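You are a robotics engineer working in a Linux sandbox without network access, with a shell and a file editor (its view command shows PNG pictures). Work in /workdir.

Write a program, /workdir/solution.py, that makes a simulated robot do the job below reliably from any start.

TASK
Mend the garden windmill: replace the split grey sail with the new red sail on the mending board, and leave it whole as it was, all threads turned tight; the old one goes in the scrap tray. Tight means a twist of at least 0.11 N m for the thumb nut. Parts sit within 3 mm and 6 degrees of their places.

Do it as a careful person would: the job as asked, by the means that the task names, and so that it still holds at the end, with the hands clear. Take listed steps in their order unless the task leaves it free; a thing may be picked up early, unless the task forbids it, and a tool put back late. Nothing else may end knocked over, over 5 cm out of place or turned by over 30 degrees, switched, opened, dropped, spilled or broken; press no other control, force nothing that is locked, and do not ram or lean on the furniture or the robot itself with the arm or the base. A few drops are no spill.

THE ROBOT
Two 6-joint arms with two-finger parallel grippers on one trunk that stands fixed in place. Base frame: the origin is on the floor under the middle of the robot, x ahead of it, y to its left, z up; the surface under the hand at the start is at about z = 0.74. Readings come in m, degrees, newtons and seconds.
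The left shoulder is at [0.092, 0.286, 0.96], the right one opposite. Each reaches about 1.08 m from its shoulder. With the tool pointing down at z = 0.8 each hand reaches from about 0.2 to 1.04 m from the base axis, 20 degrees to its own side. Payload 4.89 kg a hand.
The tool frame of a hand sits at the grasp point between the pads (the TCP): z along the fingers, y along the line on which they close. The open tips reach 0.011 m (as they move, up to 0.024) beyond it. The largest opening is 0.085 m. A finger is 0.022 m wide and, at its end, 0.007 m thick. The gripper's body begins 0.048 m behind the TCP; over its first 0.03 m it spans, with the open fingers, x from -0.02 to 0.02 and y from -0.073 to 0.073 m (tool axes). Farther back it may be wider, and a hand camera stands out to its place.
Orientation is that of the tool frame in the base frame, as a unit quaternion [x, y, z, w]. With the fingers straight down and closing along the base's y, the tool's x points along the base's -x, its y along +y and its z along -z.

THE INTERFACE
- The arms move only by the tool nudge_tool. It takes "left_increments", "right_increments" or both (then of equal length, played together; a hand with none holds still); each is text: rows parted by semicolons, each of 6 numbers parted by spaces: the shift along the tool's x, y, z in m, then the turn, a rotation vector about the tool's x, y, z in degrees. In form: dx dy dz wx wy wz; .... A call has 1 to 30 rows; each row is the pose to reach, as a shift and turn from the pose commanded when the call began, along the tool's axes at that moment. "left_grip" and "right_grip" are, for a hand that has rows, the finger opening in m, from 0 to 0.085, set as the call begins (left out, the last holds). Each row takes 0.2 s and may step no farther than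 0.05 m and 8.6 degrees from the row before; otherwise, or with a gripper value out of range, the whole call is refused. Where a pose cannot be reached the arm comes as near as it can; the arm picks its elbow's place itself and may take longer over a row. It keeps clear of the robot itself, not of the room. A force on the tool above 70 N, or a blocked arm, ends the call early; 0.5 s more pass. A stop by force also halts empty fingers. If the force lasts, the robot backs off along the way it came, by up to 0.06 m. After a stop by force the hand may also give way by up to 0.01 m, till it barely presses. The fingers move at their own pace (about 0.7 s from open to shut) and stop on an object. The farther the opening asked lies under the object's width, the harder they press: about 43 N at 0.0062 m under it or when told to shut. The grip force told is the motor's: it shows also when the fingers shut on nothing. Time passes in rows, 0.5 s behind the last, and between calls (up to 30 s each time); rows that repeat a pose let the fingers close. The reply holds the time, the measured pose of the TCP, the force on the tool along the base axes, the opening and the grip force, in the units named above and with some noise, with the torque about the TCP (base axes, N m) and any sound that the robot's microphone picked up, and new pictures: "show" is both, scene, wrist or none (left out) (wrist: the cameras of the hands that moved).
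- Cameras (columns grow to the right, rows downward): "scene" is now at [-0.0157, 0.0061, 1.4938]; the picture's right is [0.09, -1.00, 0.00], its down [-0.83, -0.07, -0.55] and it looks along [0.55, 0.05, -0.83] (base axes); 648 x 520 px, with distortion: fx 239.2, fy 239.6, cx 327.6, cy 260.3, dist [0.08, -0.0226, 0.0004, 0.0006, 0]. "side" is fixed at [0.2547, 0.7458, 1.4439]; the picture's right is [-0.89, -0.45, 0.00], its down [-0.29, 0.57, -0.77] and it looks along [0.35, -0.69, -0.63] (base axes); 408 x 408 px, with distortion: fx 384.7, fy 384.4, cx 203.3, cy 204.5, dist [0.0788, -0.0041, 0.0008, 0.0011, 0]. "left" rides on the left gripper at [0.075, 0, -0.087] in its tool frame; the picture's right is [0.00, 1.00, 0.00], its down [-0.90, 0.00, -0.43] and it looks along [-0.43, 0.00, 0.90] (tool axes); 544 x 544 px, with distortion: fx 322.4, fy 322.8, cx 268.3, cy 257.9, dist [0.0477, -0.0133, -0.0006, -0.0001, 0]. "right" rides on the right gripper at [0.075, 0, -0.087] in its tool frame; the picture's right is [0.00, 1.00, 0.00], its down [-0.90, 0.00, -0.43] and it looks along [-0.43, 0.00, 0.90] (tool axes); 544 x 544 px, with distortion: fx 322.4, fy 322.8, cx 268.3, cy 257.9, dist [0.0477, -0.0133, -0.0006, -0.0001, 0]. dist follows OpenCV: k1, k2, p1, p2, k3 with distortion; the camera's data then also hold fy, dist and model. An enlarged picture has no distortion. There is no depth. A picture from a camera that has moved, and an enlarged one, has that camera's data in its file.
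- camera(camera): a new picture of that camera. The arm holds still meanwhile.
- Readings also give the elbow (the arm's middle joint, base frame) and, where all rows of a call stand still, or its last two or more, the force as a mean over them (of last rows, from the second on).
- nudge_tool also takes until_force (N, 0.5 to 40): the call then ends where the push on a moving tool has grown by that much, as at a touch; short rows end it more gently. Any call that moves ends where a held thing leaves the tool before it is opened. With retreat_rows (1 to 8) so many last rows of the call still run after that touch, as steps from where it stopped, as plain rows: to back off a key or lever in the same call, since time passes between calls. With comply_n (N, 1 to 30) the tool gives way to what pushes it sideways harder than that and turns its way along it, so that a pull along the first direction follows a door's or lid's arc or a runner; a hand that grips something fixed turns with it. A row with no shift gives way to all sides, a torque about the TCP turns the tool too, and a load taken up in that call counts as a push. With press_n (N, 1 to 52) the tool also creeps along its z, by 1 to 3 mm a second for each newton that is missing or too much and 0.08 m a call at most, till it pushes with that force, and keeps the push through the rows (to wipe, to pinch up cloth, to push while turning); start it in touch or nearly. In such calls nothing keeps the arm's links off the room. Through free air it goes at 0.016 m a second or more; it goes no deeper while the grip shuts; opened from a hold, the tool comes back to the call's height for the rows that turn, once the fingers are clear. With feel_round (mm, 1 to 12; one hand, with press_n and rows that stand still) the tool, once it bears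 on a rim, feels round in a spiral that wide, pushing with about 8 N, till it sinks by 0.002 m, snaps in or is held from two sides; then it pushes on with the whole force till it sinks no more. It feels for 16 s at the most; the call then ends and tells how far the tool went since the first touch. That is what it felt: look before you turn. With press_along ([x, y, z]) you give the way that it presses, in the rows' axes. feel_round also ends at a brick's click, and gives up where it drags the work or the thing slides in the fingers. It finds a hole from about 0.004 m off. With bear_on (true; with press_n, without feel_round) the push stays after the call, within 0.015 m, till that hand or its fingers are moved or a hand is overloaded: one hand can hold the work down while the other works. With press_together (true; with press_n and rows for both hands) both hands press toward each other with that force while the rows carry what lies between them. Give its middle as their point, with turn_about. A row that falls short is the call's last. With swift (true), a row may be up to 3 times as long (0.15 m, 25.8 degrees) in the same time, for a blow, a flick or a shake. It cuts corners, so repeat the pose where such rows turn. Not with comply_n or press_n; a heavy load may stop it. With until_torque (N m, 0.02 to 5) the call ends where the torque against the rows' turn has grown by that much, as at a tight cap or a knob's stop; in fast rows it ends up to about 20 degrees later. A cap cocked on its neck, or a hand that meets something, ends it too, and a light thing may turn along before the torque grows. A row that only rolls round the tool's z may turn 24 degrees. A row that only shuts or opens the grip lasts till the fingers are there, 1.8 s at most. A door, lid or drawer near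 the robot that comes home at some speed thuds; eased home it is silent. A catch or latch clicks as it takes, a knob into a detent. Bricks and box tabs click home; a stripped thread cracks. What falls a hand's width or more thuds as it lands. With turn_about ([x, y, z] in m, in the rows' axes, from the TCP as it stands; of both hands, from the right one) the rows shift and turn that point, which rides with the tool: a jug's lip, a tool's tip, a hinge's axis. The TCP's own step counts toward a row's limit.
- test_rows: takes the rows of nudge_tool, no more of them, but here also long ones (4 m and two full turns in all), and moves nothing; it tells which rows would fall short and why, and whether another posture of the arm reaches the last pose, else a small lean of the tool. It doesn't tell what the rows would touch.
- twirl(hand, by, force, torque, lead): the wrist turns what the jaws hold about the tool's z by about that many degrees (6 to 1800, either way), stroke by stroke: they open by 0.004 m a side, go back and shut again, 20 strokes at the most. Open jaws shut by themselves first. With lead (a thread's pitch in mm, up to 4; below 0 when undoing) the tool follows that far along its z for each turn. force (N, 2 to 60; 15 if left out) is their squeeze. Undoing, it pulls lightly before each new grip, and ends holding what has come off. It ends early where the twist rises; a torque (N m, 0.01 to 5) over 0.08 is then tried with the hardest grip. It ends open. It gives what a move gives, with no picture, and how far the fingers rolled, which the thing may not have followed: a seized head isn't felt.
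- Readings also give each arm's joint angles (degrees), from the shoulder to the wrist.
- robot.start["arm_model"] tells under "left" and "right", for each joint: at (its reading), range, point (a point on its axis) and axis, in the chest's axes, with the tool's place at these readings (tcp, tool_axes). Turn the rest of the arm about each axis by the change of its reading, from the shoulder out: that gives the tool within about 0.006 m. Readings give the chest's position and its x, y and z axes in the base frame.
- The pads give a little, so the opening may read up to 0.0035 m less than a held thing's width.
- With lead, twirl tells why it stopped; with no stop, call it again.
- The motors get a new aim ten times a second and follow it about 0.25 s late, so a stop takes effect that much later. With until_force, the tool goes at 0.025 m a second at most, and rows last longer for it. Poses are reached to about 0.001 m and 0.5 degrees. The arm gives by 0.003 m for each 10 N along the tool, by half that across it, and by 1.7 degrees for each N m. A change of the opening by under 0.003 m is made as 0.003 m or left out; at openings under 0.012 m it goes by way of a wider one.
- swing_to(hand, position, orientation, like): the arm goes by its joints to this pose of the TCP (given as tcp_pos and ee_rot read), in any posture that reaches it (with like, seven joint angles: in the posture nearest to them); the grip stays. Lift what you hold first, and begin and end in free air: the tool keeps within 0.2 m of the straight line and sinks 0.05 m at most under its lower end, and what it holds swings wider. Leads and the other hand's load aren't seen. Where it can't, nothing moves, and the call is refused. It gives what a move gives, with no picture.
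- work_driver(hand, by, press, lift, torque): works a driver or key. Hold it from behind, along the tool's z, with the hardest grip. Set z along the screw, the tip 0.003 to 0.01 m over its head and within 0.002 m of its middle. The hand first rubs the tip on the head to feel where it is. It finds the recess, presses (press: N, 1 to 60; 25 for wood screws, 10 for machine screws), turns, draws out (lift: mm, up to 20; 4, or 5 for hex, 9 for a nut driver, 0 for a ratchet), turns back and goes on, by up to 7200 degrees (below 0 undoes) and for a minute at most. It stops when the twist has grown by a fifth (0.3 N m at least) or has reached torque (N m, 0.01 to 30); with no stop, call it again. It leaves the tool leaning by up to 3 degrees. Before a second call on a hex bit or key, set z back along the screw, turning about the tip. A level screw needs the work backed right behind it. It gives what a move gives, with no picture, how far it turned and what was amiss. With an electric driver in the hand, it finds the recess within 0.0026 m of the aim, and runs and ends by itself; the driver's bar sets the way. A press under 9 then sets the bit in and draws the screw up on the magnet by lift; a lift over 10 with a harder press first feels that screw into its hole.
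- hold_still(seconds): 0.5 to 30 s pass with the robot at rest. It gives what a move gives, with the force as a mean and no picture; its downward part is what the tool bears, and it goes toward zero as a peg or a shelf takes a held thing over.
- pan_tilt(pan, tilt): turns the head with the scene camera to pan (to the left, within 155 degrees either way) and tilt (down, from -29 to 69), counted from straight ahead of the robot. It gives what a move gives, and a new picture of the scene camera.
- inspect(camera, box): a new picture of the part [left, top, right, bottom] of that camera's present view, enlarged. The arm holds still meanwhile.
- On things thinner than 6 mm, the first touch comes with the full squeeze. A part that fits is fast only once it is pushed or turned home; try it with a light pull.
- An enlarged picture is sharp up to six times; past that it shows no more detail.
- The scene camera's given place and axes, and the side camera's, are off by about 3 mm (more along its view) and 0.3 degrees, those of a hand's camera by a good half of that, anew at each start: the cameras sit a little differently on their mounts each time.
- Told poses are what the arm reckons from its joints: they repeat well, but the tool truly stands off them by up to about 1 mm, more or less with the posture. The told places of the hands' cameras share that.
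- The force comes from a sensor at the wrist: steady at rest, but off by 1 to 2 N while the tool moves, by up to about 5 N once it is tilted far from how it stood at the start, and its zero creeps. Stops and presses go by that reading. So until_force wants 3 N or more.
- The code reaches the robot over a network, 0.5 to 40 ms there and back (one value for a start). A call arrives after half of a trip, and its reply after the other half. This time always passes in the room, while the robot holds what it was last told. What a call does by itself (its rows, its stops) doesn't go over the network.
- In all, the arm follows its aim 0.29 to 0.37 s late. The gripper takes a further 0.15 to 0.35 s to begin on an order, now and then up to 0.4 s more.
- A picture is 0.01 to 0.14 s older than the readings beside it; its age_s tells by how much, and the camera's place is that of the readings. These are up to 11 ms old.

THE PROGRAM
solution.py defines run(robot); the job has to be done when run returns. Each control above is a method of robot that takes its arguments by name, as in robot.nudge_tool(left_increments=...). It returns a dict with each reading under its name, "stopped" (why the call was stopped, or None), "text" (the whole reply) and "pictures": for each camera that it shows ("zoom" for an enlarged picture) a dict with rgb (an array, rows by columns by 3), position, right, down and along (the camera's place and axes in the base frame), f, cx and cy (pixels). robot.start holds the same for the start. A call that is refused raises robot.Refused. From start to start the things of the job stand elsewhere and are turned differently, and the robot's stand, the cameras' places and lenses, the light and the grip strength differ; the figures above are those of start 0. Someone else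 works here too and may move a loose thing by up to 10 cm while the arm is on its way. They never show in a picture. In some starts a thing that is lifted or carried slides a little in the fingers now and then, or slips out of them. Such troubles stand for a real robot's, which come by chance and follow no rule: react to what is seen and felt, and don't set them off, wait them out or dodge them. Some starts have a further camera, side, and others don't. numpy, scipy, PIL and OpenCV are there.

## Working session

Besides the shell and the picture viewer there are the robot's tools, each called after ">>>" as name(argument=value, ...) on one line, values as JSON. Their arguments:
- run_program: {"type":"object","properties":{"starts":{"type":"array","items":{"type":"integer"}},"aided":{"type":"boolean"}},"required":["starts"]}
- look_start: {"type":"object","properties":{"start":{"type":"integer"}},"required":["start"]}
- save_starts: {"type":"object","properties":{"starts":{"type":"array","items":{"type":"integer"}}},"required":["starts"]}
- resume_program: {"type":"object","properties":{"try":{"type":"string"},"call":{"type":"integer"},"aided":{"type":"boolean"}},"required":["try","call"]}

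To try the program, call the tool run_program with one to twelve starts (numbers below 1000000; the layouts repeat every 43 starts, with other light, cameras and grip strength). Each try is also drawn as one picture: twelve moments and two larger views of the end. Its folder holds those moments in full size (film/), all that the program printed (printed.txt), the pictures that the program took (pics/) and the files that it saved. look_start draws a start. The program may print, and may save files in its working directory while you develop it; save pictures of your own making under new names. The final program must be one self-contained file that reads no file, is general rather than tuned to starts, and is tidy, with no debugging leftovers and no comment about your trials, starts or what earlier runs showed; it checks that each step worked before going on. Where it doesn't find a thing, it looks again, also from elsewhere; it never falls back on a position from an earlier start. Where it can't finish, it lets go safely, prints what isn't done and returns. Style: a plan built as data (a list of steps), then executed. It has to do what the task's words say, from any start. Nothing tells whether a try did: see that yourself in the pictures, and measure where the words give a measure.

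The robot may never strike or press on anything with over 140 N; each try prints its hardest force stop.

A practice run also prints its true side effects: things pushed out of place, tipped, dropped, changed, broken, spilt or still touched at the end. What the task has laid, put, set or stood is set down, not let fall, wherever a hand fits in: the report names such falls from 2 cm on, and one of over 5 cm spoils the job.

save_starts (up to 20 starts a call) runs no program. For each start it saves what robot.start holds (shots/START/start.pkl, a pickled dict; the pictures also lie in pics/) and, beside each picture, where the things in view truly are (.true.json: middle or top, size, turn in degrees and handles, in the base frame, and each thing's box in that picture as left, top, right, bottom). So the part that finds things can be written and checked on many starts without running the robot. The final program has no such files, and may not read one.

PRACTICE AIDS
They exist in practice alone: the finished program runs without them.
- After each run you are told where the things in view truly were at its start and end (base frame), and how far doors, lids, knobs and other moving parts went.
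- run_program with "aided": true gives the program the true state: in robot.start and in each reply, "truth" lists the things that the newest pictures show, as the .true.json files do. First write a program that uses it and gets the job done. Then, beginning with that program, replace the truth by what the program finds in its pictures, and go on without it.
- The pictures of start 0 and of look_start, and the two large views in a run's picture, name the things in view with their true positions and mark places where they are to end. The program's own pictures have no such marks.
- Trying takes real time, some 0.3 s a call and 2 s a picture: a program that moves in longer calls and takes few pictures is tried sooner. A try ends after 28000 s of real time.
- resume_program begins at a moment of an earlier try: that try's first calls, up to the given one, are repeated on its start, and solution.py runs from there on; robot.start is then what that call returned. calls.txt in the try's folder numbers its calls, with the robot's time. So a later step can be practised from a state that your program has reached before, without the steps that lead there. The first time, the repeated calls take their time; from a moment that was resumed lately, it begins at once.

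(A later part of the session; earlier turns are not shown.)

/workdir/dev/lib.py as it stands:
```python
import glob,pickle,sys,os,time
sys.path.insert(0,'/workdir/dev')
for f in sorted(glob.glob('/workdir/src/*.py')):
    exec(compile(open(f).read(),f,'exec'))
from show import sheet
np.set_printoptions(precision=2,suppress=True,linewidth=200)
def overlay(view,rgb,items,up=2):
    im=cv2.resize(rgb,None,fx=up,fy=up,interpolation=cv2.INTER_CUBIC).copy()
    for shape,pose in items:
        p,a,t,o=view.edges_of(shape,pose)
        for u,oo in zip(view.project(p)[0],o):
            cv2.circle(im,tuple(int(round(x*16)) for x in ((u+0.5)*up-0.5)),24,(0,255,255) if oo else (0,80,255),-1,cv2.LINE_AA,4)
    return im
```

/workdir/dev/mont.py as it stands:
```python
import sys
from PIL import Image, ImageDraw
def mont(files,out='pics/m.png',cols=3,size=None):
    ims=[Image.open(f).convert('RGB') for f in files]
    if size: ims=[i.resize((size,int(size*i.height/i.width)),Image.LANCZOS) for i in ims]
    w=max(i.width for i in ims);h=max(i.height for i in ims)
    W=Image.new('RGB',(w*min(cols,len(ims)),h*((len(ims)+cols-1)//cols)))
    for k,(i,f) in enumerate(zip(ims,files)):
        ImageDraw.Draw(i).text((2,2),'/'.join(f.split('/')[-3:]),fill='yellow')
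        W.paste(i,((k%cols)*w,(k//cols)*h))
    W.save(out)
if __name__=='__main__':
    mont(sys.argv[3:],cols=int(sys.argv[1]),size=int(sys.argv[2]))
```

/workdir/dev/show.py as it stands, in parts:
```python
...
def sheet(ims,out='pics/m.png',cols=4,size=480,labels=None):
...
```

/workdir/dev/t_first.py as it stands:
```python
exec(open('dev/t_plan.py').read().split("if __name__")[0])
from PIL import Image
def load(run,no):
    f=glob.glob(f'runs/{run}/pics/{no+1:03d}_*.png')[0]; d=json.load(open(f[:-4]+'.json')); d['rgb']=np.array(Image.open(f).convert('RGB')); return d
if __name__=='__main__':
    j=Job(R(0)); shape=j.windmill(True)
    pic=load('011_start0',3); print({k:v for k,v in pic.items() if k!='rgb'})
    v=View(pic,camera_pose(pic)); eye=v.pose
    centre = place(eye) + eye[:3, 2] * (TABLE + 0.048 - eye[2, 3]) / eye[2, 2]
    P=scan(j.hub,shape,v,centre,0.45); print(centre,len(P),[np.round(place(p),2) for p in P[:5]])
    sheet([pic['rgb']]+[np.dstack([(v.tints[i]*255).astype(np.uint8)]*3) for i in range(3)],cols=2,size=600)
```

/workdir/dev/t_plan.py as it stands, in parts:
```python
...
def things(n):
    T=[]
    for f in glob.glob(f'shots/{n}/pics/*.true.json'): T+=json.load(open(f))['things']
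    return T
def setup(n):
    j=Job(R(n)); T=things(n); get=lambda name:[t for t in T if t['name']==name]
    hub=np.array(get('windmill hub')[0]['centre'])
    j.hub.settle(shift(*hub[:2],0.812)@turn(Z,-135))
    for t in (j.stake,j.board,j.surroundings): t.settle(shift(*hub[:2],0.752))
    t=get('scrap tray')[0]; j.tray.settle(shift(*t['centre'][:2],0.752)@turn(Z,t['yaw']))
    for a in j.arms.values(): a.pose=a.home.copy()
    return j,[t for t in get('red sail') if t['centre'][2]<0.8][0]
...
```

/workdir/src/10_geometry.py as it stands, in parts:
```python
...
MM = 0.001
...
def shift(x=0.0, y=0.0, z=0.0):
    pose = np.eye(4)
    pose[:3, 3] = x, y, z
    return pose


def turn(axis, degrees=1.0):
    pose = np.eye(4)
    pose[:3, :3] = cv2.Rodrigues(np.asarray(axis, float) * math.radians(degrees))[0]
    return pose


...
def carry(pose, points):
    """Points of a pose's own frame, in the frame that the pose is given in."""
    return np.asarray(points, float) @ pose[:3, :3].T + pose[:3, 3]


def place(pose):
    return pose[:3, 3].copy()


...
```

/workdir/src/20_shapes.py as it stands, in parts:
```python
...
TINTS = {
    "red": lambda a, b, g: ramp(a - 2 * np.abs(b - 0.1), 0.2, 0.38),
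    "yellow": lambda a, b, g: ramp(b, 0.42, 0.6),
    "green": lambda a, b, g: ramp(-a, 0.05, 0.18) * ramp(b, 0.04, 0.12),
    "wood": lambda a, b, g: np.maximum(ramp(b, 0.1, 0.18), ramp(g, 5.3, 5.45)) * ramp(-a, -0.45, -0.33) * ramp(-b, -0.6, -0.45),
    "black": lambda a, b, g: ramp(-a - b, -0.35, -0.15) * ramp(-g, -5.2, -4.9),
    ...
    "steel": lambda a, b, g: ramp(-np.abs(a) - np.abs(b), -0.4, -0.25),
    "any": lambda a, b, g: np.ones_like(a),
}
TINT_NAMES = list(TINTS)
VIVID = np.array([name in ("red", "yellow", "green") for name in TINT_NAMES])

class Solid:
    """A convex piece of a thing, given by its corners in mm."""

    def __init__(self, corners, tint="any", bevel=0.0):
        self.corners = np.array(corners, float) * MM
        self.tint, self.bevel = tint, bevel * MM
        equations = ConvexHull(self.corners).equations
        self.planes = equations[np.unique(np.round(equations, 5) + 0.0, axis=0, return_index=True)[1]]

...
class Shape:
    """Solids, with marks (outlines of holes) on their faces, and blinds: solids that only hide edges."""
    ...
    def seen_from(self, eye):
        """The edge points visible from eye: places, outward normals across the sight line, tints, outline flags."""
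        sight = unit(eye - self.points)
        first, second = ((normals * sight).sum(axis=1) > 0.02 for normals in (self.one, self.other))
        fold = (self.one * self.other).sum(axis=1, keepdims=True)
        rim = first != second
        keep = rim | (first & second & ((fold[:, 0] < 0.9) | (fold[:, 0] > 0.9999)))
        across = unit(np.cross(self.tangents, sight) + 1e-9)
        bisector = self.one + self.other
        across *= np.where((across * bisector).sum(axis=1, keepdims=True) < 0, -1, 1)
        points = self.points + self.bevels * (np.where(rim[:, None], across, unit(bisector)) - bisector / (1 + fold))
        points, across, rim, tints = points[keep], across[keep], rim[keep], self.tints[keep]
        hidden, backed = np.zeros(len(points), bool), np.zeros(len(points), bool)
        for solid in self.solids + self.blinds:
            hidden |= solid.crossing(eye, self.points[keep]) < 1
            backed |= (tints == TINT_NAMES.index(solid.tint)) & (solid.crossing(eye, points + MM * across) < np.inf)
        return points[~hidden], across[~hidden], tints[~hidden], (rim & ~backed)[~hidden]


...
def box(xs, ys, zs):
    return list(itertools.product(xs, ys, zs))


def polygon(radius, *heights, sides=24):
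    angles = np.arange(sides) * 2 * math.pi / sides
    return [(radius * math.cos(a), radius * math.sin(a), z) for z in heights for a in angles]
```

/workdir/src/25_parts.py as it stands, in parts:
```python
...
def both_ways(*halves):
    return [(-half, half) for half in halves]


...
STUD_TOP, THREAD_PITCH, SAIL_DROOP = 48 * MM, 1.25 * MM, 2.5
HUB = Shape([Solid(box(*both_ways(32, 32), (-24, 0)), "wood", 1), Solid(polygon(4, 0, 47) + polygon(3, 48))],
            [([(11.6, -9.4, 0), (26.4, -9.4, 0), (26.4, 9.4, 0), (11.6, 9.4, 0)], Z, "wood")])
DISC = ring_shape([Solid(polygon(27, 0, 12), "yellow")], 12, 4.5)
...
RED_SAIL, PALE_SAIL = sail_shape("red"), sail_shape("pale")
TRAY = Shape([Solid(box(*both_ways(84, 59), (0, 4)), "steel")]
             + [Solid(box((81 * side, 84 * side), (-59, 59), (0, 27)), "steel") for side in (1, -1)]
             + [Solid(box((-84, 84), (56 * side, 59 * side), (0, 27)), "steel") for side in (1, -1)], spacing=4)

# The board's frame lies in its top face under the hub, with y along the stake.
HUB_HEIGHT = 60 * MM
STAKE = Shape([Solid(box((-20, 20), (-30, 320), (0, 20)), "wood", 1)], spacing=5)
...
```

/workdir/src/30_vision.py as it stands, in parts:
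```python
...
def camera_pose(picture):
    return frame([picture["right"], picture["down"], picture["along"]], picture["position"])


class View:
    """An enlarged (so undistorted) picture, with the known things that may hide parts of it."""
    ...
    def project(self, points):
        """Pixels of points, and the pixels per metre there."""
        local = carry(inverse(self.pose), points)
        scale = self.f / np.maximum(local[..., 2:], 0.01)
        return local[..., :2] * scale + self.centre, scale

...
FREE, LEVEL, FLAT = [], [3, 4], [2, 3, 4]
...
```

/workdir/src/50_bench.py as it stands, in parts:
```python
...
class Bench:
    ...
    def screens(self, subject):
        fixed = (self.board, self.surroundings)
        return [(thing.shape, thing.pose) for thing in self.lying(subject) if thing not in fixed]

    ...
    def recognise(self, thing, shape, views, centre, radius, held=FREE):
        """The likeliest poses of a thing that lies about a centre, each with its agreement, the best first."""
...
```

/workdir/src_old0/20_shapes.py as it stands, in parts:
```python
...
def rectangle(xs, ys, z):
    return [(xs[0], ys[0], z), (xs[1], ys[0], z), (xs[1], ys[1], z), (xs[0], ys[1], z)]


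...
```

```bash
cd /workdir && grep -v TEXT runs/013_start0/log.txt | grep -E "EXP|nudge" | cut -c1-150; ls runs/012_start0/film | head -20
```

```text
  #118 t224 nudge l r11  p [ 471.   550.7 1080.3] f [ 0.9 -0.9  0.2] mz -0.03 g 66.2 j6 -35.7  
  #119 t228 nudge r r19 {'grip': 0.03} p [474.  131.4 882. ] f [-0.9  0.6  0.5] mz 0.01 g 29.6 j6 -3.8  
  #121 t230 nudge r r3  p [475.2 131.6 859.2] f [-0.5  0.4  0.8] mz 0.02 g 29.6 j6 -3.9  
  #122 t232 nudge r r6 {'until_force': 6} p [476.1 132.8 837.6] f [-0.8  0.2  0.7] mz 0.01 g 29.6 j6 -3.8  
  #123 t234 nudge r r3 {'grip': 0.0115} p [475.8 132.2 837.6] f [-0.53  0.61  0.83] mz 0.02 g 18.1 j6 -3.9  
  #125 t236 nudge r r3  p [477.1 133.5 838.6] f [-0.84  0.83  0.67] mz 0.01 g 18.1 j6 -3.8  
EXP tilt -2.5 [-0.32  0.12 -0.14] {'windmill hub': [0.51, 0.169, 0.8], 'split grey sail': [0.461, 0.118, 0.812]}
  #127 t238 nudge r r4  p [476.9 133.6 841.9] f [-0.39  0.82  0.36] mz 0.02 g 18.1 j6 -3.8  
EXP  h 3 [ 0.13  0.11 -0.45] {'windmill hub': [0.51, 0.169, 0.8], 'split grey sail': [0.461, 0.118, 0.815]}
  #129 t239 nudge r r4  p [476.8 133.4 844.8] f [-0.18  0.62  0.32] mz 0.02 g 18.1 j6 -3.8  
EXP  h 6 [ 0.34 -0.09 -0.49] {'windmill hub': [0.51, 0.169, 0.8], 'split grey sail': [0.461, 0.118, 0.819]}
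  #131 t241 nudge r r4  p [476.9 133.6 848.7] f [-0.66  0.51  0.42] mz 0.0 g 18.1 j6 -3.8  
EXP  h 10 [-0.14 -0.2  -0.39] {'windmill hub': [0.51, 0.169, 0.8], 'split grey sail': [0.461, 0.118, 0.822]}
  #133 t243 nudge r r6 {'until_force': 5} p [476.7 133.2 839.4] f [-0.2  1.1  0.3] mz 0.02 g 18.1 j6 -3.8  
  #134 t244 nudge r r3  p [475.5 132.2 837.7] f [-0.6   1.09 -0.08] mz -0.01 g 18.1 j6 -3.9  
  #135 t245 nudge r r3 {'grip': 0.03} p [475.5 132.2 837.7] f [-0.6   0.84 -0.07] mz -0.01 g 29.6 j6 -3.9  
EXP back {'windmill hub': [0.51, 0.169, 0.8], 'split grey sail': [0.461, 0.117, 0.811]}
  #137 t247 nudge r r3  p [475.5 130.9 859.3] f [-0.5  0.8 -0.1] mz -0.01 g 29.6 j6 -4.0  
  #138 t248 nudge r r2  p [475.4 132.  859.3] f [-0.7  0.9  0.2] mz 0.0 g 29.6 j6 -3.9  
  #139 t249 nudge r r2  p [474.2 132.2 859.3] f [-0.3  1.  -0.2] mz -0.01 g 29.6 j6 -3.3  
  #140 t250 nudge r r2  p [475.2 132.1 859.3] f [-0.7  0.4  0. ] mz -0.01 g 29.6 j6 -3.4  
  #141 t252 nudge r r6 {'until_force': 6} p [475.3 132.3 836.6] f [-0.1  0.9 -0.1] mz 0.0 g 29.6 j6 -3.8  
  #142 t254 nudge r r3 {'grip': 0.0115} p [475.3 132.3 836.7] f [-0.29  0.88  0.16] mz -0.01 g 18.1 j6 -3.8  
  #144 t256 nudge r r3  p [477.1 133.8 839.6] f [-0.28  1.18  0.64] mz 0.01 g 18.1 j6 -3.7  
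EXP tilt -4.5 [-0.01  0.3   0.5 ] {'windmill hub': [0.51, 0.169, 0.8], 'split grey sail': [0.461, 0.118, 0.815]}
  #146 t258 nudge r r4  p [476.9 134.  842.2] f [-0.35  0.89  0.61] mz 0.0 g 18.1 j6 -3.7  
EXP  h 3 [-0.08  0.01  0.47] {'windmill hub': [0.51, 0.169, 0.8], 'split grey sail': [0.461, 0.118, 0.818]}
  #148 t259 nudge r r4  p [477.2 133.7 845.2] f [-0.41  1.09  0.26] mz 0.0 g 18.1 j6 -3.7  
EXP  h 6 [-0.14  0.21  0.12] {'windmill hub': [0.51, 0.169, 0.8], 'split grey sail': [0.461, 0.118, 0.82]}
  #150 t260 nudge r r4  p [477.2 134.  849.2] f [-0.44  1.1   0.17] mz 0.0 g 18.1 j6 -3.7  
EXP  h 10 [-0.17  0.22  0.03] {'windmill hub': [0.51, 0.169, 0.8], 'split grey sail': [0.461, 0.118, 0.825]}
  #152 t262 nudge r r6 {'until_force': 5} p [476.9 133.9 839. ] f [-0.4  0.8  1. ] mz 0.02 g 18.1 j6 -3.7  
  #153 t264 nudge r r3  p [475.5 132.5 837.1] f [-0.15  1.18  0.54] mz 0.01 g 18.1 j6 -3.8  
  #154 t265 nudge r r3 {'grip': 0.03} p [475.5 131.9 837.1] f [-0.56  1.1   0.45] mz 0.0 g 29.6 j6 -3.9  
EXP back {'windmill hub': [0.51, 0.169, 0.8], 'split grey sail': [0.461, 0.117, 0.811]}
  #156 t266 nudge r r3  p [474.8 132.  858.4] f [-0.7  0.3 -0.6] mz -0.02 g 29.6 j6 -3.8  
  #157 t268 nudge r r2  p [474.8 131.8 859.4] f [-0.5  0.5 -0.9] mz -0.02 g 29.6 j6 -3.8  
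  #158 t269 nudge r r6 {'until_force': 6} p [475.9 131.5 837.3] f [-0.6  0.9  0.6] mz 0.01 g 29.6 j6 -3.5  
  #159 t271 nudge r r3 {'grip': 0.0115} p [475.9 131.7 837.4] f [-0.33  1.33  0.77] mz 0.02 g 18.1 j6 -3.6  
  #161 t273 nudge r r3  p [475.8 131.7 837.4] f [-0.37  1.45  0.65] mz 0.03 g 18.1 j6 -3.6  
EXP tilt 0 [-0.07  0.04 -0.01] {'windmill hub': [0.51, 0.169, 0.8], 'split grey sail': [0.461, 0.117, 0.81]}
  #163 t275 nudge r r4  p [475.6 131.8 839.8] f [-0.87  1.51 -0.99] mz 0.03 g 18.1 j6 -3.6  
EXP  h 3 [-0.57  0.1  -1.65] {'windmill hub': [0.51, 0.169, 0.802], 'split grey sail': [0.461, 0.117, 0.813]}
  #165 t276 nudge r r4  p [475.8 131.8 842.7] f [-0.75  0.46 -1.02] mz -0.01 g 18.1 j6 -3.6  
EXP  h 6 [-0.45 -0.95 -1.68] {'windmill hub': [0.51, 0.168, 0.805], 'split grey sail': [0.461, 0.117, 0.816]}
  #167 t278 nudge r r4  p [475.7 132.  846.9] f [-0.75  0.7  -1.13] mz 0.0 g 18.1 j6 -3.5  
EXP  h 10 [-0.45 -0.71 -1.79] {'windmill hub': [0.51, 0.169, 0.809], 'split grey sail': [0.461, 0.117, 0.82]}
  #169 t280 nudge r r6 {'until_force': 5} p [475.7 131.8 837.4] f [-0.3  0.7  0.6] mz 0.01 g 18.1 j6 -3.5  
  #170 t281 nudge r r3  p [475.7 131.8 837.3] f [-0.73  0.44  0.6 ] mz 0.01 g 18.1 j6 -3.5  
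  #171 t283 nudge r r3 {'grip': 0.03} p [475.7 131.8 837.4] f [-0.7   0.44  0.63] mz 0.01 g 29.6 j6 -3.5  
EXP back {'windmill hub': [0.51, 0.169, 0.8], 'split grey sail': [0.461, 0.117, 0.81]}
  #173 t284 nudge r r3  p [474.6 130.9 859.1] f [-0.5  0.7 -0.2] mz -0.02 g 29.6 j6 -3.5  
  #174 t285 nudge r r2  p [474.6 130.9 859. ] f [-0.6  0.9 -0.1] mz -0.01 g 29.6 j6 -3.5  
  #175 t286 nudge r r2  p [475.1 132.  859.2] f [-0.9  0.5  0.2] mz 0.0 g 29.6 j6 -3.5  
  #176 t288 nudge r r6 {'until_force': 6} p [475.6 132.  837.5] f [-0.5  0.8  0.7] mz 0.01 g 29.6 j6 -4.0  
  #177 t290 nudge r r3 {'grip': 0.0115} p [475.6 132.  837.4] f [-0.57  0.81  0.72] mz -0.01 g 18.1 j6 -4.0  
  #179 t292 nudge r r3  p [476.6 133.4 838.5] f [-0.55  1.07  0.5 ] mz -0.02 g 18.1 j6 -3.9  
EXP tilt -2.5 [ 0.04  0.13 -0.38] {'windmill hub': [0.511, 0.169, 0.8], 'split grey sail': [0.461, 0.118, 0.812]}
  #181 t294 nudge r r4  p [476.7 133.5 841.6] f [-0.43  0.87  0.42] mz -0.01 g 18.1 j6 -3.9  
EXP  h 3 [ 0.16 -0.07 -0.46] {'windmill hub': [0.511, 0.169, 0.8], 'split grey sail': [0.461, 0.118, 0.815]}
  #183 t295 nudge r r4  p [476.4 133.6 844.7] f [-0.41  0.78  0.21] mz -0.01 g 18.1 j6 -3.9  
EXP  h 6 [ 0.18 -0.16 -0.67] {'windmill hub': [0.511, 0.169, 0.8], 'split grey sail': [0.461, 0.118, 0.818]}
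  #185 t297 nudge r r4  p [476.5 133.4 848.7] f [-0.35  0.92  0.18] mz 0.01 g 18.1 j6 -3.9  
EXP  h 10 [ 0.24 -0.02 -0.7 ] {'windmill hub': [0.511, 0.169, 0.8], 'split grey sail': [0.461, 0.118, 0.822]}
  #187 t299 nudge r r6 {'until_force': 5} p [476.5 133.6 838.8] f [-0.9  0.5  0.9] mz 0.01 g 18.1 j6 -3.9  
  #188 t300 nudge r r3  p [475.4 132.  837.5] f [-0.55  1.04  0.57] mz 0.01 g 18.1 j6 -3.9  
  #189 t301 nudge r r3 {'grip': 0.03} p [475.3 132.  837.5] f [-0.63  1.01  0.57] mz 0.01 g 29.6 j6 -3.9  
EXP back {'windmill hub': [0.51, 0.168, 0.8], 'split grey sail': [0.46, 0.117, 0.81]}
00_0s.png
01_20s.png
02_42s.png
03_58s.png
04_78s.png
05_101s.png
06_123s.png
07_147s.png
08_175s.png
09_207s.png
10_247s.png
11_276s.png
```

```bash
cd /workdir && python3 dev/mont.py 3 520 runs/012_start0/fit_{116,118,120,131,143,129}_0.jpg
```

```text
(no output)
```

View /workdir/pics/m.png

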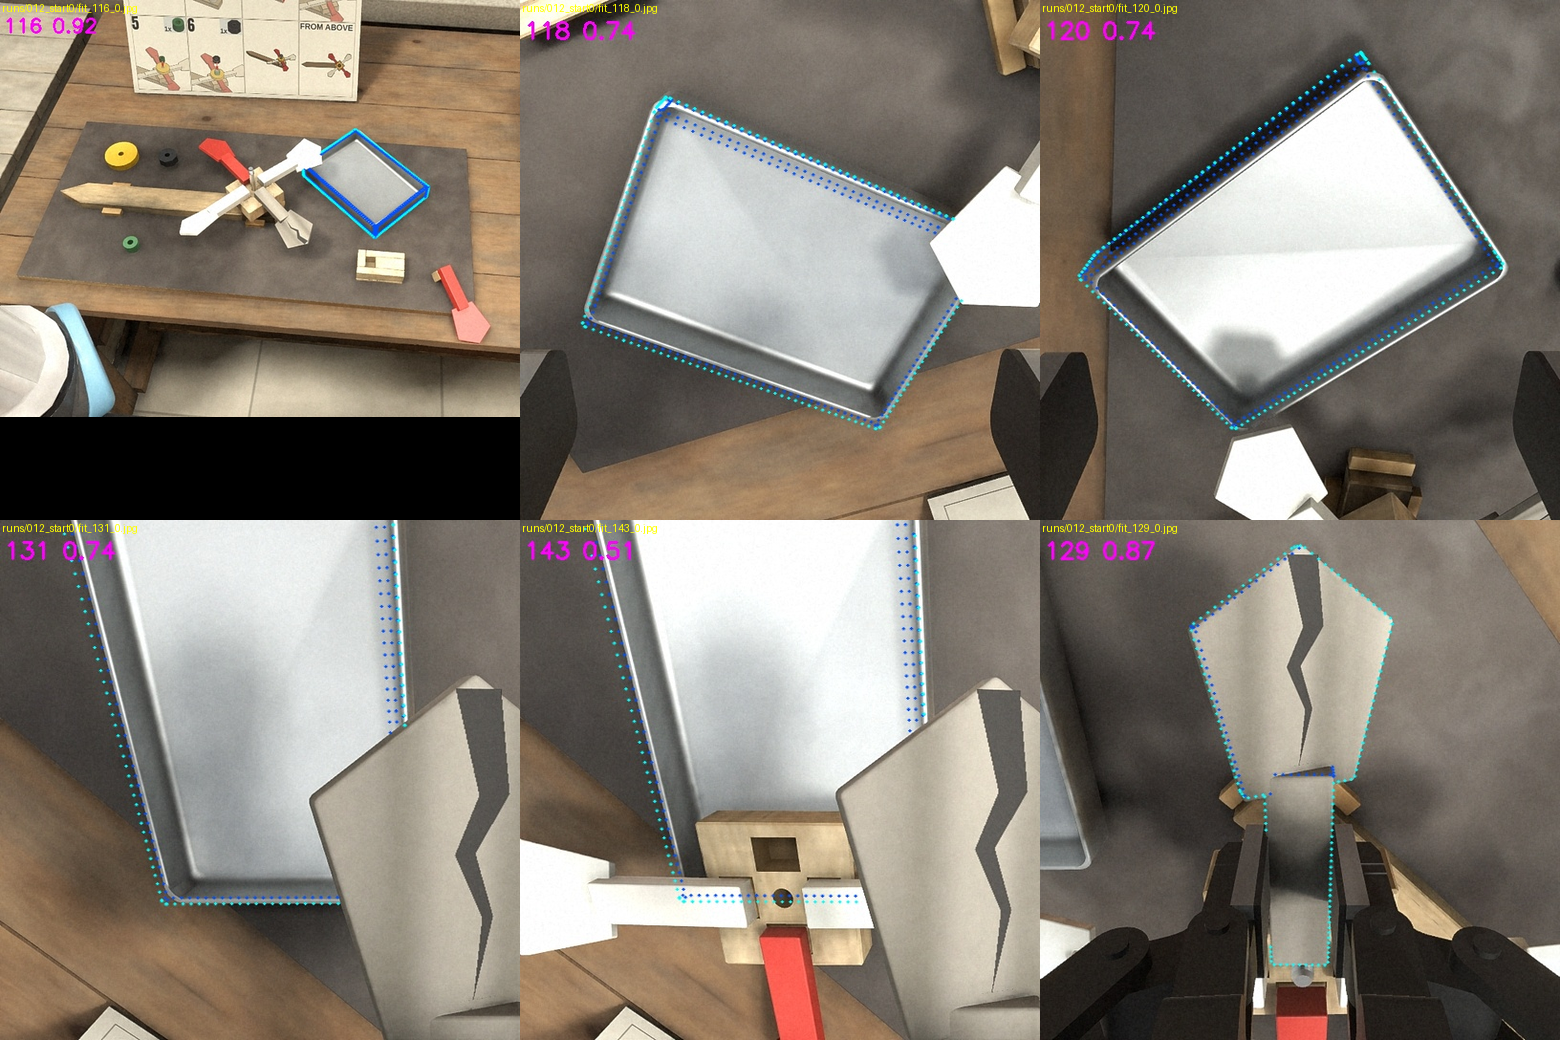

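```bash
cd /workdir && cat > dev/t_tray2.py <<'EOF'
exec(open('dev/t_first.py').read().split("if __name__")[0])
print([t for t in things(0) if t['name']=='scrap tray'][0])
st=pickle.load(open('runs/012_start0/states.pkl','rb'))[-1]; off,bias=st['cams'][2]; print(off*1e3,bias*1e3)
P=shift(0.582,0.004,0.7508)@turn(Z,46)
ims=[]
for no in (118,120,131):
    pic=load('012_start0',no); v=View(pic,shift(*bias)@camera_pose(pic)@shift(*off))
    # rectify on the rim plane and floor plane
    for z in (0.028,0.004):
        xs,ys=np.meshgrid(np.arange(-100,100,0.25),np.arange(-75,75,0.25))
        pts=carry(P,np.dstack([xs*MM,ys*MM,np.full_like(xs,z)])); px=v.project(pts)[0].astype(np.float32)
        im=cv2.remap(pic['rgb'],px,None,cv2.INTER_CUBIC)
        for a,b in ((80,55),(70,45)): cv2.rectangle(im,(400-4*a,300-4*b),(400+4*a,300+4*b),(255,0,0),1)
        ims.append(im)
sheet(ims[:4],cols=2,size=800)
EOF
python3 dev/t_tray2.py
```

```text
Traceback (most recent call last):
  File "/workdir/dev/t_tray2.py", line 1, in <module>
    exec(open('dev/t_first.py').read().split("if __name__")[0])
    ~~~~^^^^^^^^^^^^^^^^^^^^^^^^^^^^^^^^^^^^^^^^^^^^^^^^^^^^^^^
  File "<string>", line 1
    exec(open('dev/t_plan.py').read().split("
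                                            ^
SyntaxError: unterminated string literal (detected at line 1)
```

View /workdir/pics/m.png

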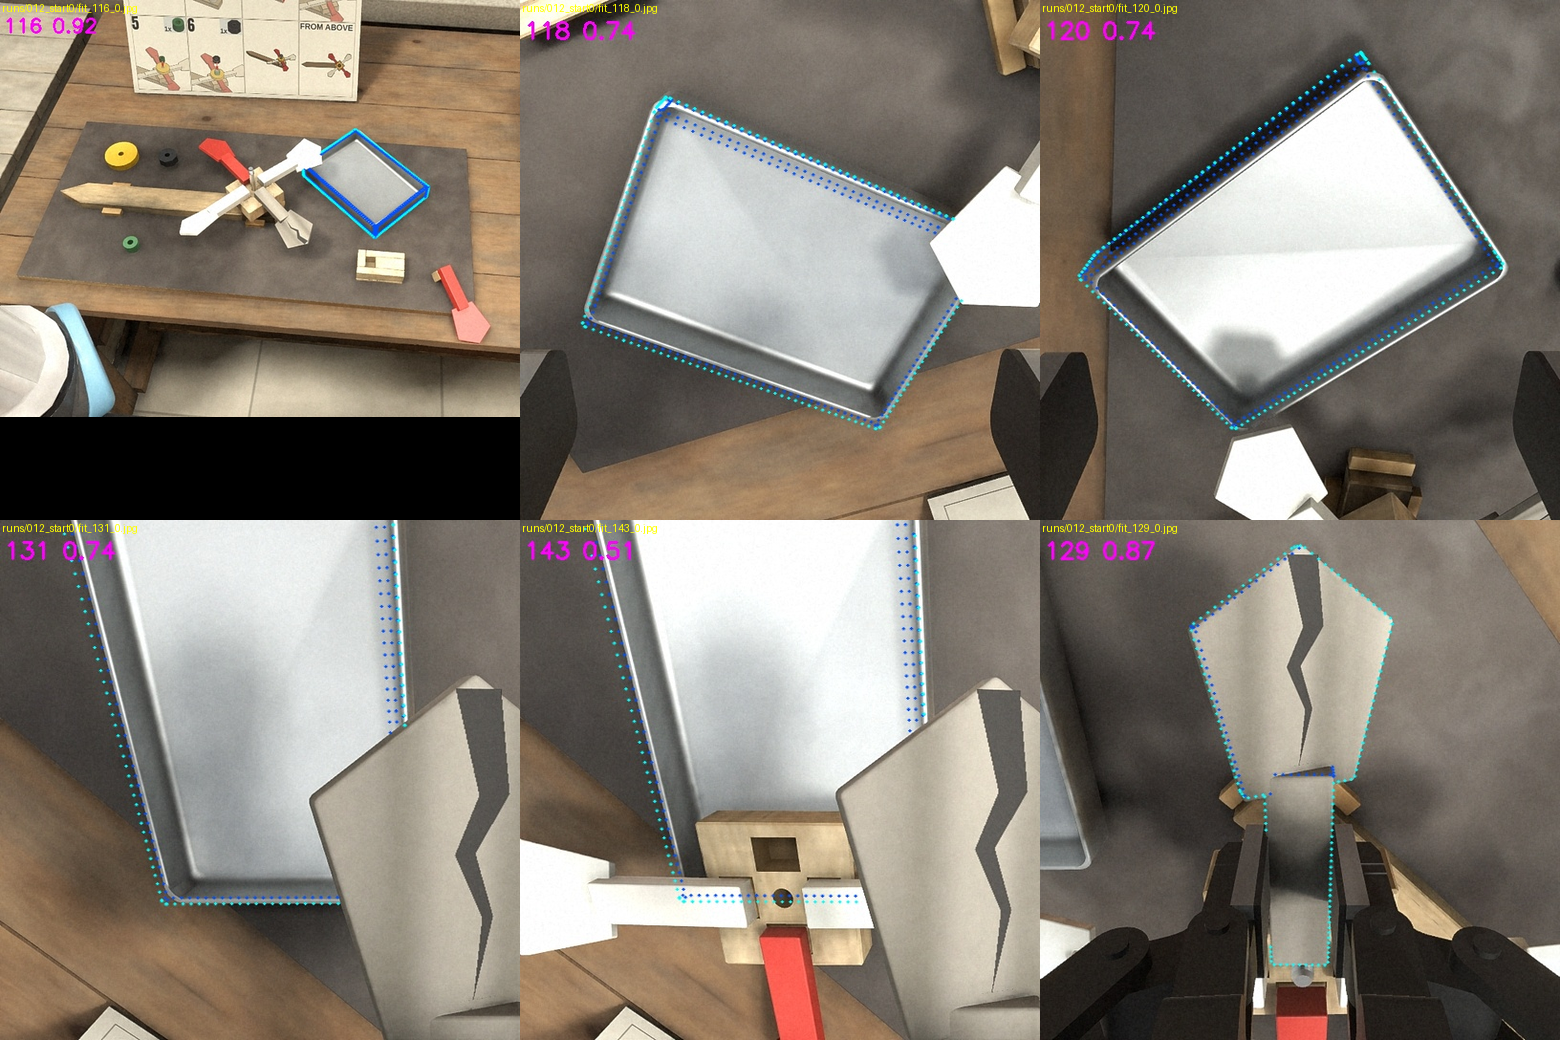

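```bash
cd /workdir && python3 - <<'EOF'
a=open('dev/t_plan.py').read().split("if __name__")[0]
a+='''
from PIL import Image
def load(run,no):
    f=glob.glob(f'runs/{run}/pics/{no+1:03d}_*.png')[0]; d=json.load(open(f[:-4]+'.json')); d['rgb']=np.array(Image.open(f).convert('RGB')); return d
'''
open('dev/base2.py','w').write(a)
s=open('dev/t_tray2.py').read().split('\n',1)[1]
open('dev/t_tray2.py','w').write("exec(open('dev/base2.py').read())\n"+s)
EOF
python3 dev/t_tray2.py
```

```text
{'name': 'scrap tray', 'centre': [0.582, 0.004, 0.766], 'size': [0.17, 0.12, 0.028], 'yaw': -134.0, 'tilt': 0, 'foot_top_z': [0.752, 0.78], 'box': [183, 188, 256, 234]}
[-1.15 -0.03  0.81] [-1.09  1.55 -1.72]Traceback (most recent call last):
  File "/workdir/dev/t_tray2.py", line 7, in <module>
    pic=load('012_start0',no); v=View(pic,shift(*bias)@camera_pose(pic)@shift(*off))
  File "<string>", line 32, in load
IndexError: list index out of range
```

```bash
cd /workdir && ls runs/012_start0/pics | grep png | tr '\n' ' '; grep -n inspect runs/012_start0/calls.txt | tr '\n' ' '
```

```text
000_left.png 000_right.png 000_scene.png 000_side.png 004_zoom.png 007_zoom.png 009_zoom.png 012_zoom.png 016_zoom.png 018_zoom.png 021_zoom.png 027_zoom.png 092_zoom.png 094_zoom.png 103_zoom.png 105_zoom.png 111_zoom.png 114_zoom.png 123_zoom.png 125_zoom.png 131_zoom.png 133_zoom.png 142_zoom.png 144_zoom.png 146_zoom.png 149_zoom.png 151_zoom.png 159_zoom.png 161_zoom.png 163_zoom.png 172_zoom.png 174_zoom.png 176_zoom.png 3:3 5.6 s inspect 5:5 13.5 s inspect 7:7 17.0 s inspect 9:9 20.5 s inspect 12:12 28.7 s inspect 14:14 32.1 s inspect 16:16 35.6 s inspect 20:20 47.1 s inspect 70:70 155.1 s inspect 72:72 158.8 s inspect 80:80 168.8 s inspect 82:82 173.6 s inspect 87:87 181.5 s inspect 89:89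 185.3 s inspect 97:97 195.2 s inspect 99:99 199.1 s inspect 104:104 207.0 s inspect 106:106 211.0 s inspect 114:114 220.9 s inspect 116:116 223.9 s inspect 118:118 228.8 s inspect 120:120 233.0 s inspect 122:122 239.2 s inspect 129:129 249.2 s inspect 131:131 251.6 s inspect 133:133 253.9 s inspect 141:141 261.8 s inspect 143:143 264.8 s inspect 145:145 267.1 s inspect 
```

```bash
cd /workdir && python3 - <<'EOF'
a=open('dev/base2.py').read().split("def load")[0]
a+='''def load(run,no):
    calls=[int(l.split()[0]) for l in open(f'runs/{run}/calls.txt') if l.strip().endswith('inspect')]
    files=sorted(glob.glob(f'runs/{run}/pics/*_zoom.png'),key=lambda f:int(os.path.basename(f).split('_')[0]))
    f=files[calls.index(no)-len(calls)]; d=json.load(open(f[:-4]+'.json')); d['rgb']=np.array(Image.open(f).convert('RGB')); return d
'''
open('dev/base2.py','w').write(a)
EOF
python3 dev/t_tray2.py
```

```text
{'name': 'scrap tray', 'centre': [0.582, 0.004, 0.766], 'size': [0.17, 0.12, 0.028], 'yaw': -134.0, 'tilt': 0, 'foot_top_z': [0.752, 0.78], 'box': [183, 188, 256, 234]}
[-1.15 -0.03  0.81] [-1.09  1.55 -1.72]
```

View /workdir/pics/m.png

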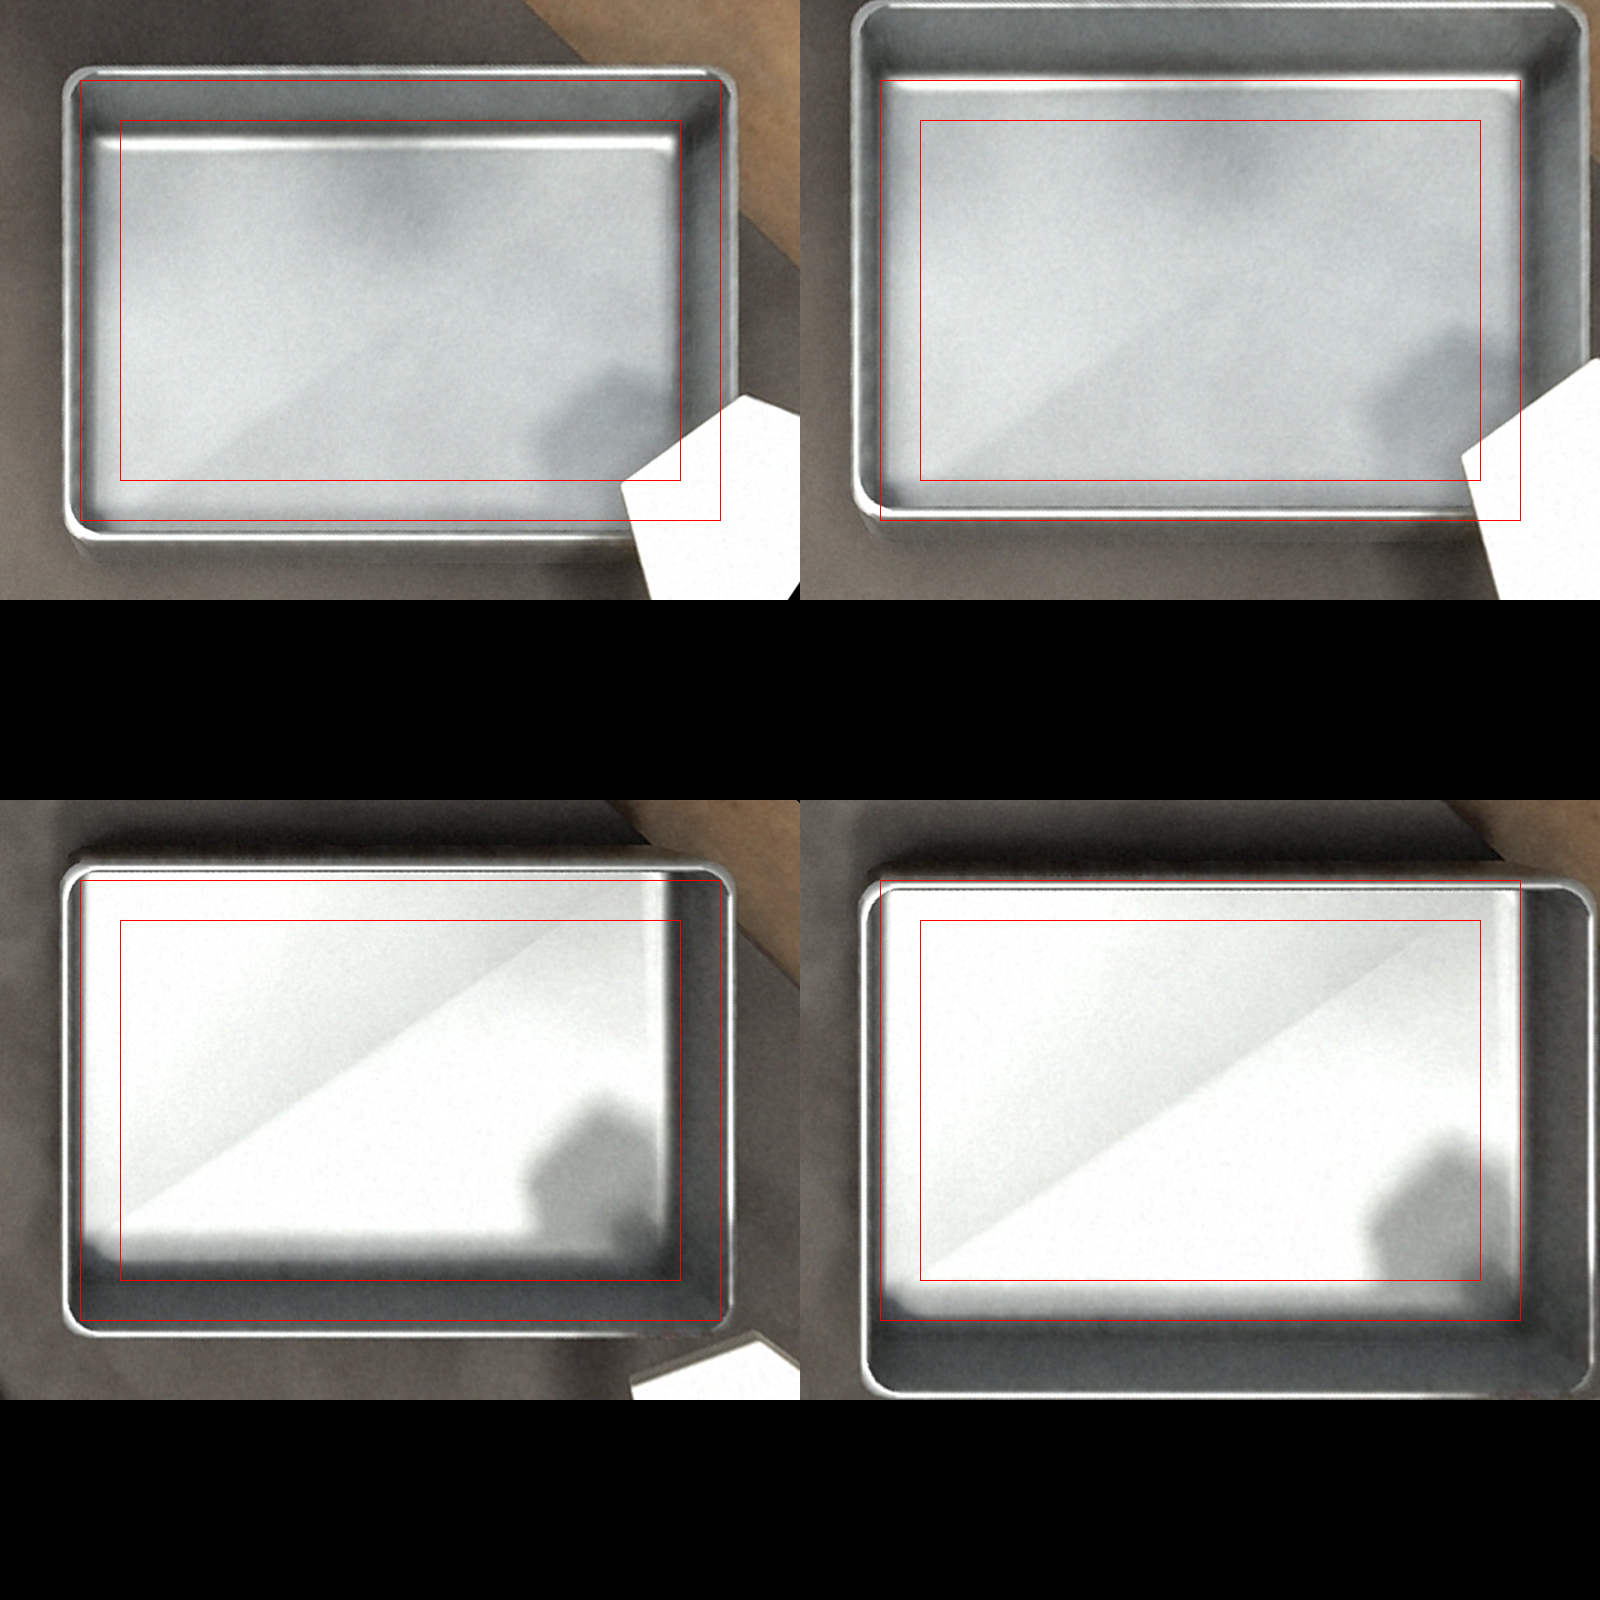

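```bash
cd /workdir && cat > dev/ed.py <<'EOF'
def sub(f,a,b,n=1):
    f='/workdir/src/'+f; s=open(f).read(); assert s.count(a)==n,(f,a,s.count(a)); open(f,'w').write(s.replace(a,b))
def between(f,a,b,new):
    f='/workdir/src/'+f; s=open(f).read(); i=s.index(a); j=s.index(b,i) if b else len(s); open(f,'w').write(s[:i]+new+s[j:])
EOF
python3 - <<'EOF'
exec(open('/workdir/dev/ed.py').read())
sub('20_shapes.py','''    "any": lambda a, b, g: np.ones_like(a),
}
TINT_NAMES = list(TINTS)
''','''}
TINT_NAMES = [*TINTS, None]  # a solid without a tint takes up room, but its edges are not looked for
''')
sub('20_shapes.py','tint="any", bevel','tint=None, bevel')
sub('20_shapes.py','''        keep = rim | (first & second & ((fold[:, 0] < 0.9) | (fold[:, 0] > 0.9999)))
''','''        keep = (rim | (first & second & ((fold[:, 0] < 0.9) | (fold[:, 0] > 0.9999)))) & (self.tints < len(TINTS))
''')
sub('25_parts.py','Solid(polygon(4, 0, 47) + polygon(3, 48))]','Solid(polygon(4, 0, 47) + polygon(3, 48), "steel")]')
sub('25_parts.py','''[([(11.6, -9.4, 0), (26.4, -9.4, 0), (26.4, 9.4, 0), (11.6, 9.4, 0)], Z, "wood")])''','''[(rectangle(7.4, 9.4, 0) + 19 * X, Z, "wood")])''')
between('25_parts.py','TRAY = Shape(','\n# The board','''TRAY = Shape([Solid(box(*both_ways(84, 59), (0, 4)))]
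             + [Solid(box((81 * side, 84 * side), (-59, 59), (0, 27.5))) for side in (1, -1)]
             + [Solid(box((-84, 84), (56 * side, 59 * side), (0, 27.5))) for side in (1, -1)],
             [(rectangle(84, 59, 27.5), Z, "steel"), (rectangle(80.5, 55.5, 4.5), Z, "steel")], spacing=4)
''')
sub('20_shapes.py','def polygon(','''def rectangle(x, y, z):
    return np.array([(x, y, z), (-x, y, z), (-x, -y, z), (x, -y, z)])


def polygon(''')
EOF
cat > dev/t_tray3.py <<'EOF'
exec(open('dev/base2.py').read())
def tr(e,name): return [t for t in e['truth'] if t['name']==name]
j,_=setup(0); j.tray.lost=True
st=pickle.load(open('runs/012_start0/states.pkl','rb'))[-1]
def view(no,k):
    off,bias=st['cams'][k]; pic=load('012_start0',no); return View(pic,shift(*bias)@camera_pose(pic)@shift(*off),j.screens(j.tray))
for views,c,r in (([view(116,0)],[0.51,0.17,0.751],0.46),([view(118,2),view(120,2)],[0.585,0,0.751],0.04)):
    t=time.time(); F=j.recognise(j.tray,TRAY,views,np.array(c),r,FLAT); print(time.time()-t,[(round(a,2),np.round(place(p)*1e3,1)) for a,p in F])
for n in (0,13,23,39):
    L=pickle.load(open(f'runs/008_start{n}/log.pkl','rb')); j,_=setup(n); j.tray.lost=True
    e=[e for e in L if e['tag']=='scene'][0]; v=View(e['pic'],camera_pose(e['pic']),j.screens(j.tray))
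    F=j.recognise(j.tray,TRAY,[v],place(j.board.pose)+0.005*Z,0.46,FLAT); print(n,tr(e,'scrap tray')[0]['centre'],[(round(a,2),np.round(place(p)[:2]*1e3)) for a,p in F])
EOF
python3 dev/t_tray3.py
```

```text
0.9414775371551514 [(1.0, array([579.5,   4.6, 751. ])), (1.0, array([579.5,   4.6, 751. ])), (1.0, array([579.5,   4.6, 751. ])), (0.8, array([887.3,  90.4, 751. ])), (0.77, array([513.7,  94.1, 751. ])), (0.71, array([862.5, 416.5, 751. ])), (0.71, array([533.1, 104.1, 751. ])), (0.7, array([869.2, 414.4, 751. ]))]
1.089944839477539 [(0.89, array([582.9,   3.5, 751. ])), (0.8, array([581.8,   3.8, 751. ])), (0.79, array([581.8,   3.8, 751. ])), (0.79, array([581.8,   3.8, 751. ])), (0.78, array([581.8,   3.8, 751. ])), (0.54, array([580.6,   3.1, 751. ])), (0.5, array([549.5,   7.8, 751. ])), (0.47, array([586.5,   9.7, 751. ]))]Traceback (most recent call last):
  File "/workdir/dev/t_tray3.py", line 12, in <module>
    F=j.recognise(j.tray,TRAY,[v],place(j.board.pose)+0.005*Z,0.46,FLAT); print(n,tr(e,'scrap tray')[0]['centre'],[(round(a,2),np.round(place(p)[:2]*1e3)) for a,p in F])
                                                                                  ~~~~~~~~~~~~~~~~~~^^^
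IndexError: list index out of range
```

```bash
cd /workdir && sed -i "s/tr(e,'scrap tray')\[0\]\['centre'\]/place(j.tray.pose)/" dev/t_tray3.py && python3 dev/t_tray3.py | tail -4 | cut -c1-330; ls -la runs/008_start*/log.pkl
```

```text
0 [0.58 0.   0.75] [(0.98, array([569.,   3.])), (0.98, array([569.,   3.])), (0.98, array([569.,   3.])), (0.74, array([562.,   1.])), (0.72, array([565.,  -1.])), (0.0, array([475.,  77.])), (0.0, array([486.,  82.])), (0.0, array([502.,  91.]))]
13 [ 0.7  -0.23  0.75] [(1.0, array([ 694., -222.])), (0.99, array([ 694., -222.])), (0.99, array([ 694., -222.])), (0.78, array([975., -40.])), (0.69, array([ 574., -220.])), (0.68, array([975., -38.])), (0.66, array([877., -13.])), (0.6, array([871.,  -3.]))]
23 [0.75 0.03 0.75] [(1.0, array([739.,  27.])), (1.0, array([739.,  27.])), (1.0, array([739.,  27.])), (1.0, array([739.,  27.])), (0.8, array([749.,  62.])), (0.78, array([1077.,  130.])), (0.71, array([1017.,  451.])), (0.67, array([1078.,  126.]))]
39 [ 0.7  -0.23  0.75] [(1.0, array([ 691., -224.])), (1.0, array([ 691., -224.])), (1.0, array([ 691., -224.])), (0.82, array([936., -95.])), (0.7, array([963., 232.])), (0.65, array([912., -94.])), (0.64, array([678., -82.])), (0.53, array([927., -75.]))]
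-rw-r--r-- 1 agent agent 10935042 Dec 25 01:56 runs/008_start0/log.pkl
-rw-r--r-- 1 agent agent 10934773 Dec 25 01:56 runs/008_start13/log.pkl
-rw-r--r-- 1 agent agent 10934643 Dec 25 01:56 runs/008_start23/log.pkl
-rw-r--r-- 1 agent agent 10933452 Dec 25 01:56 runs/008_start39/log.pkl
```

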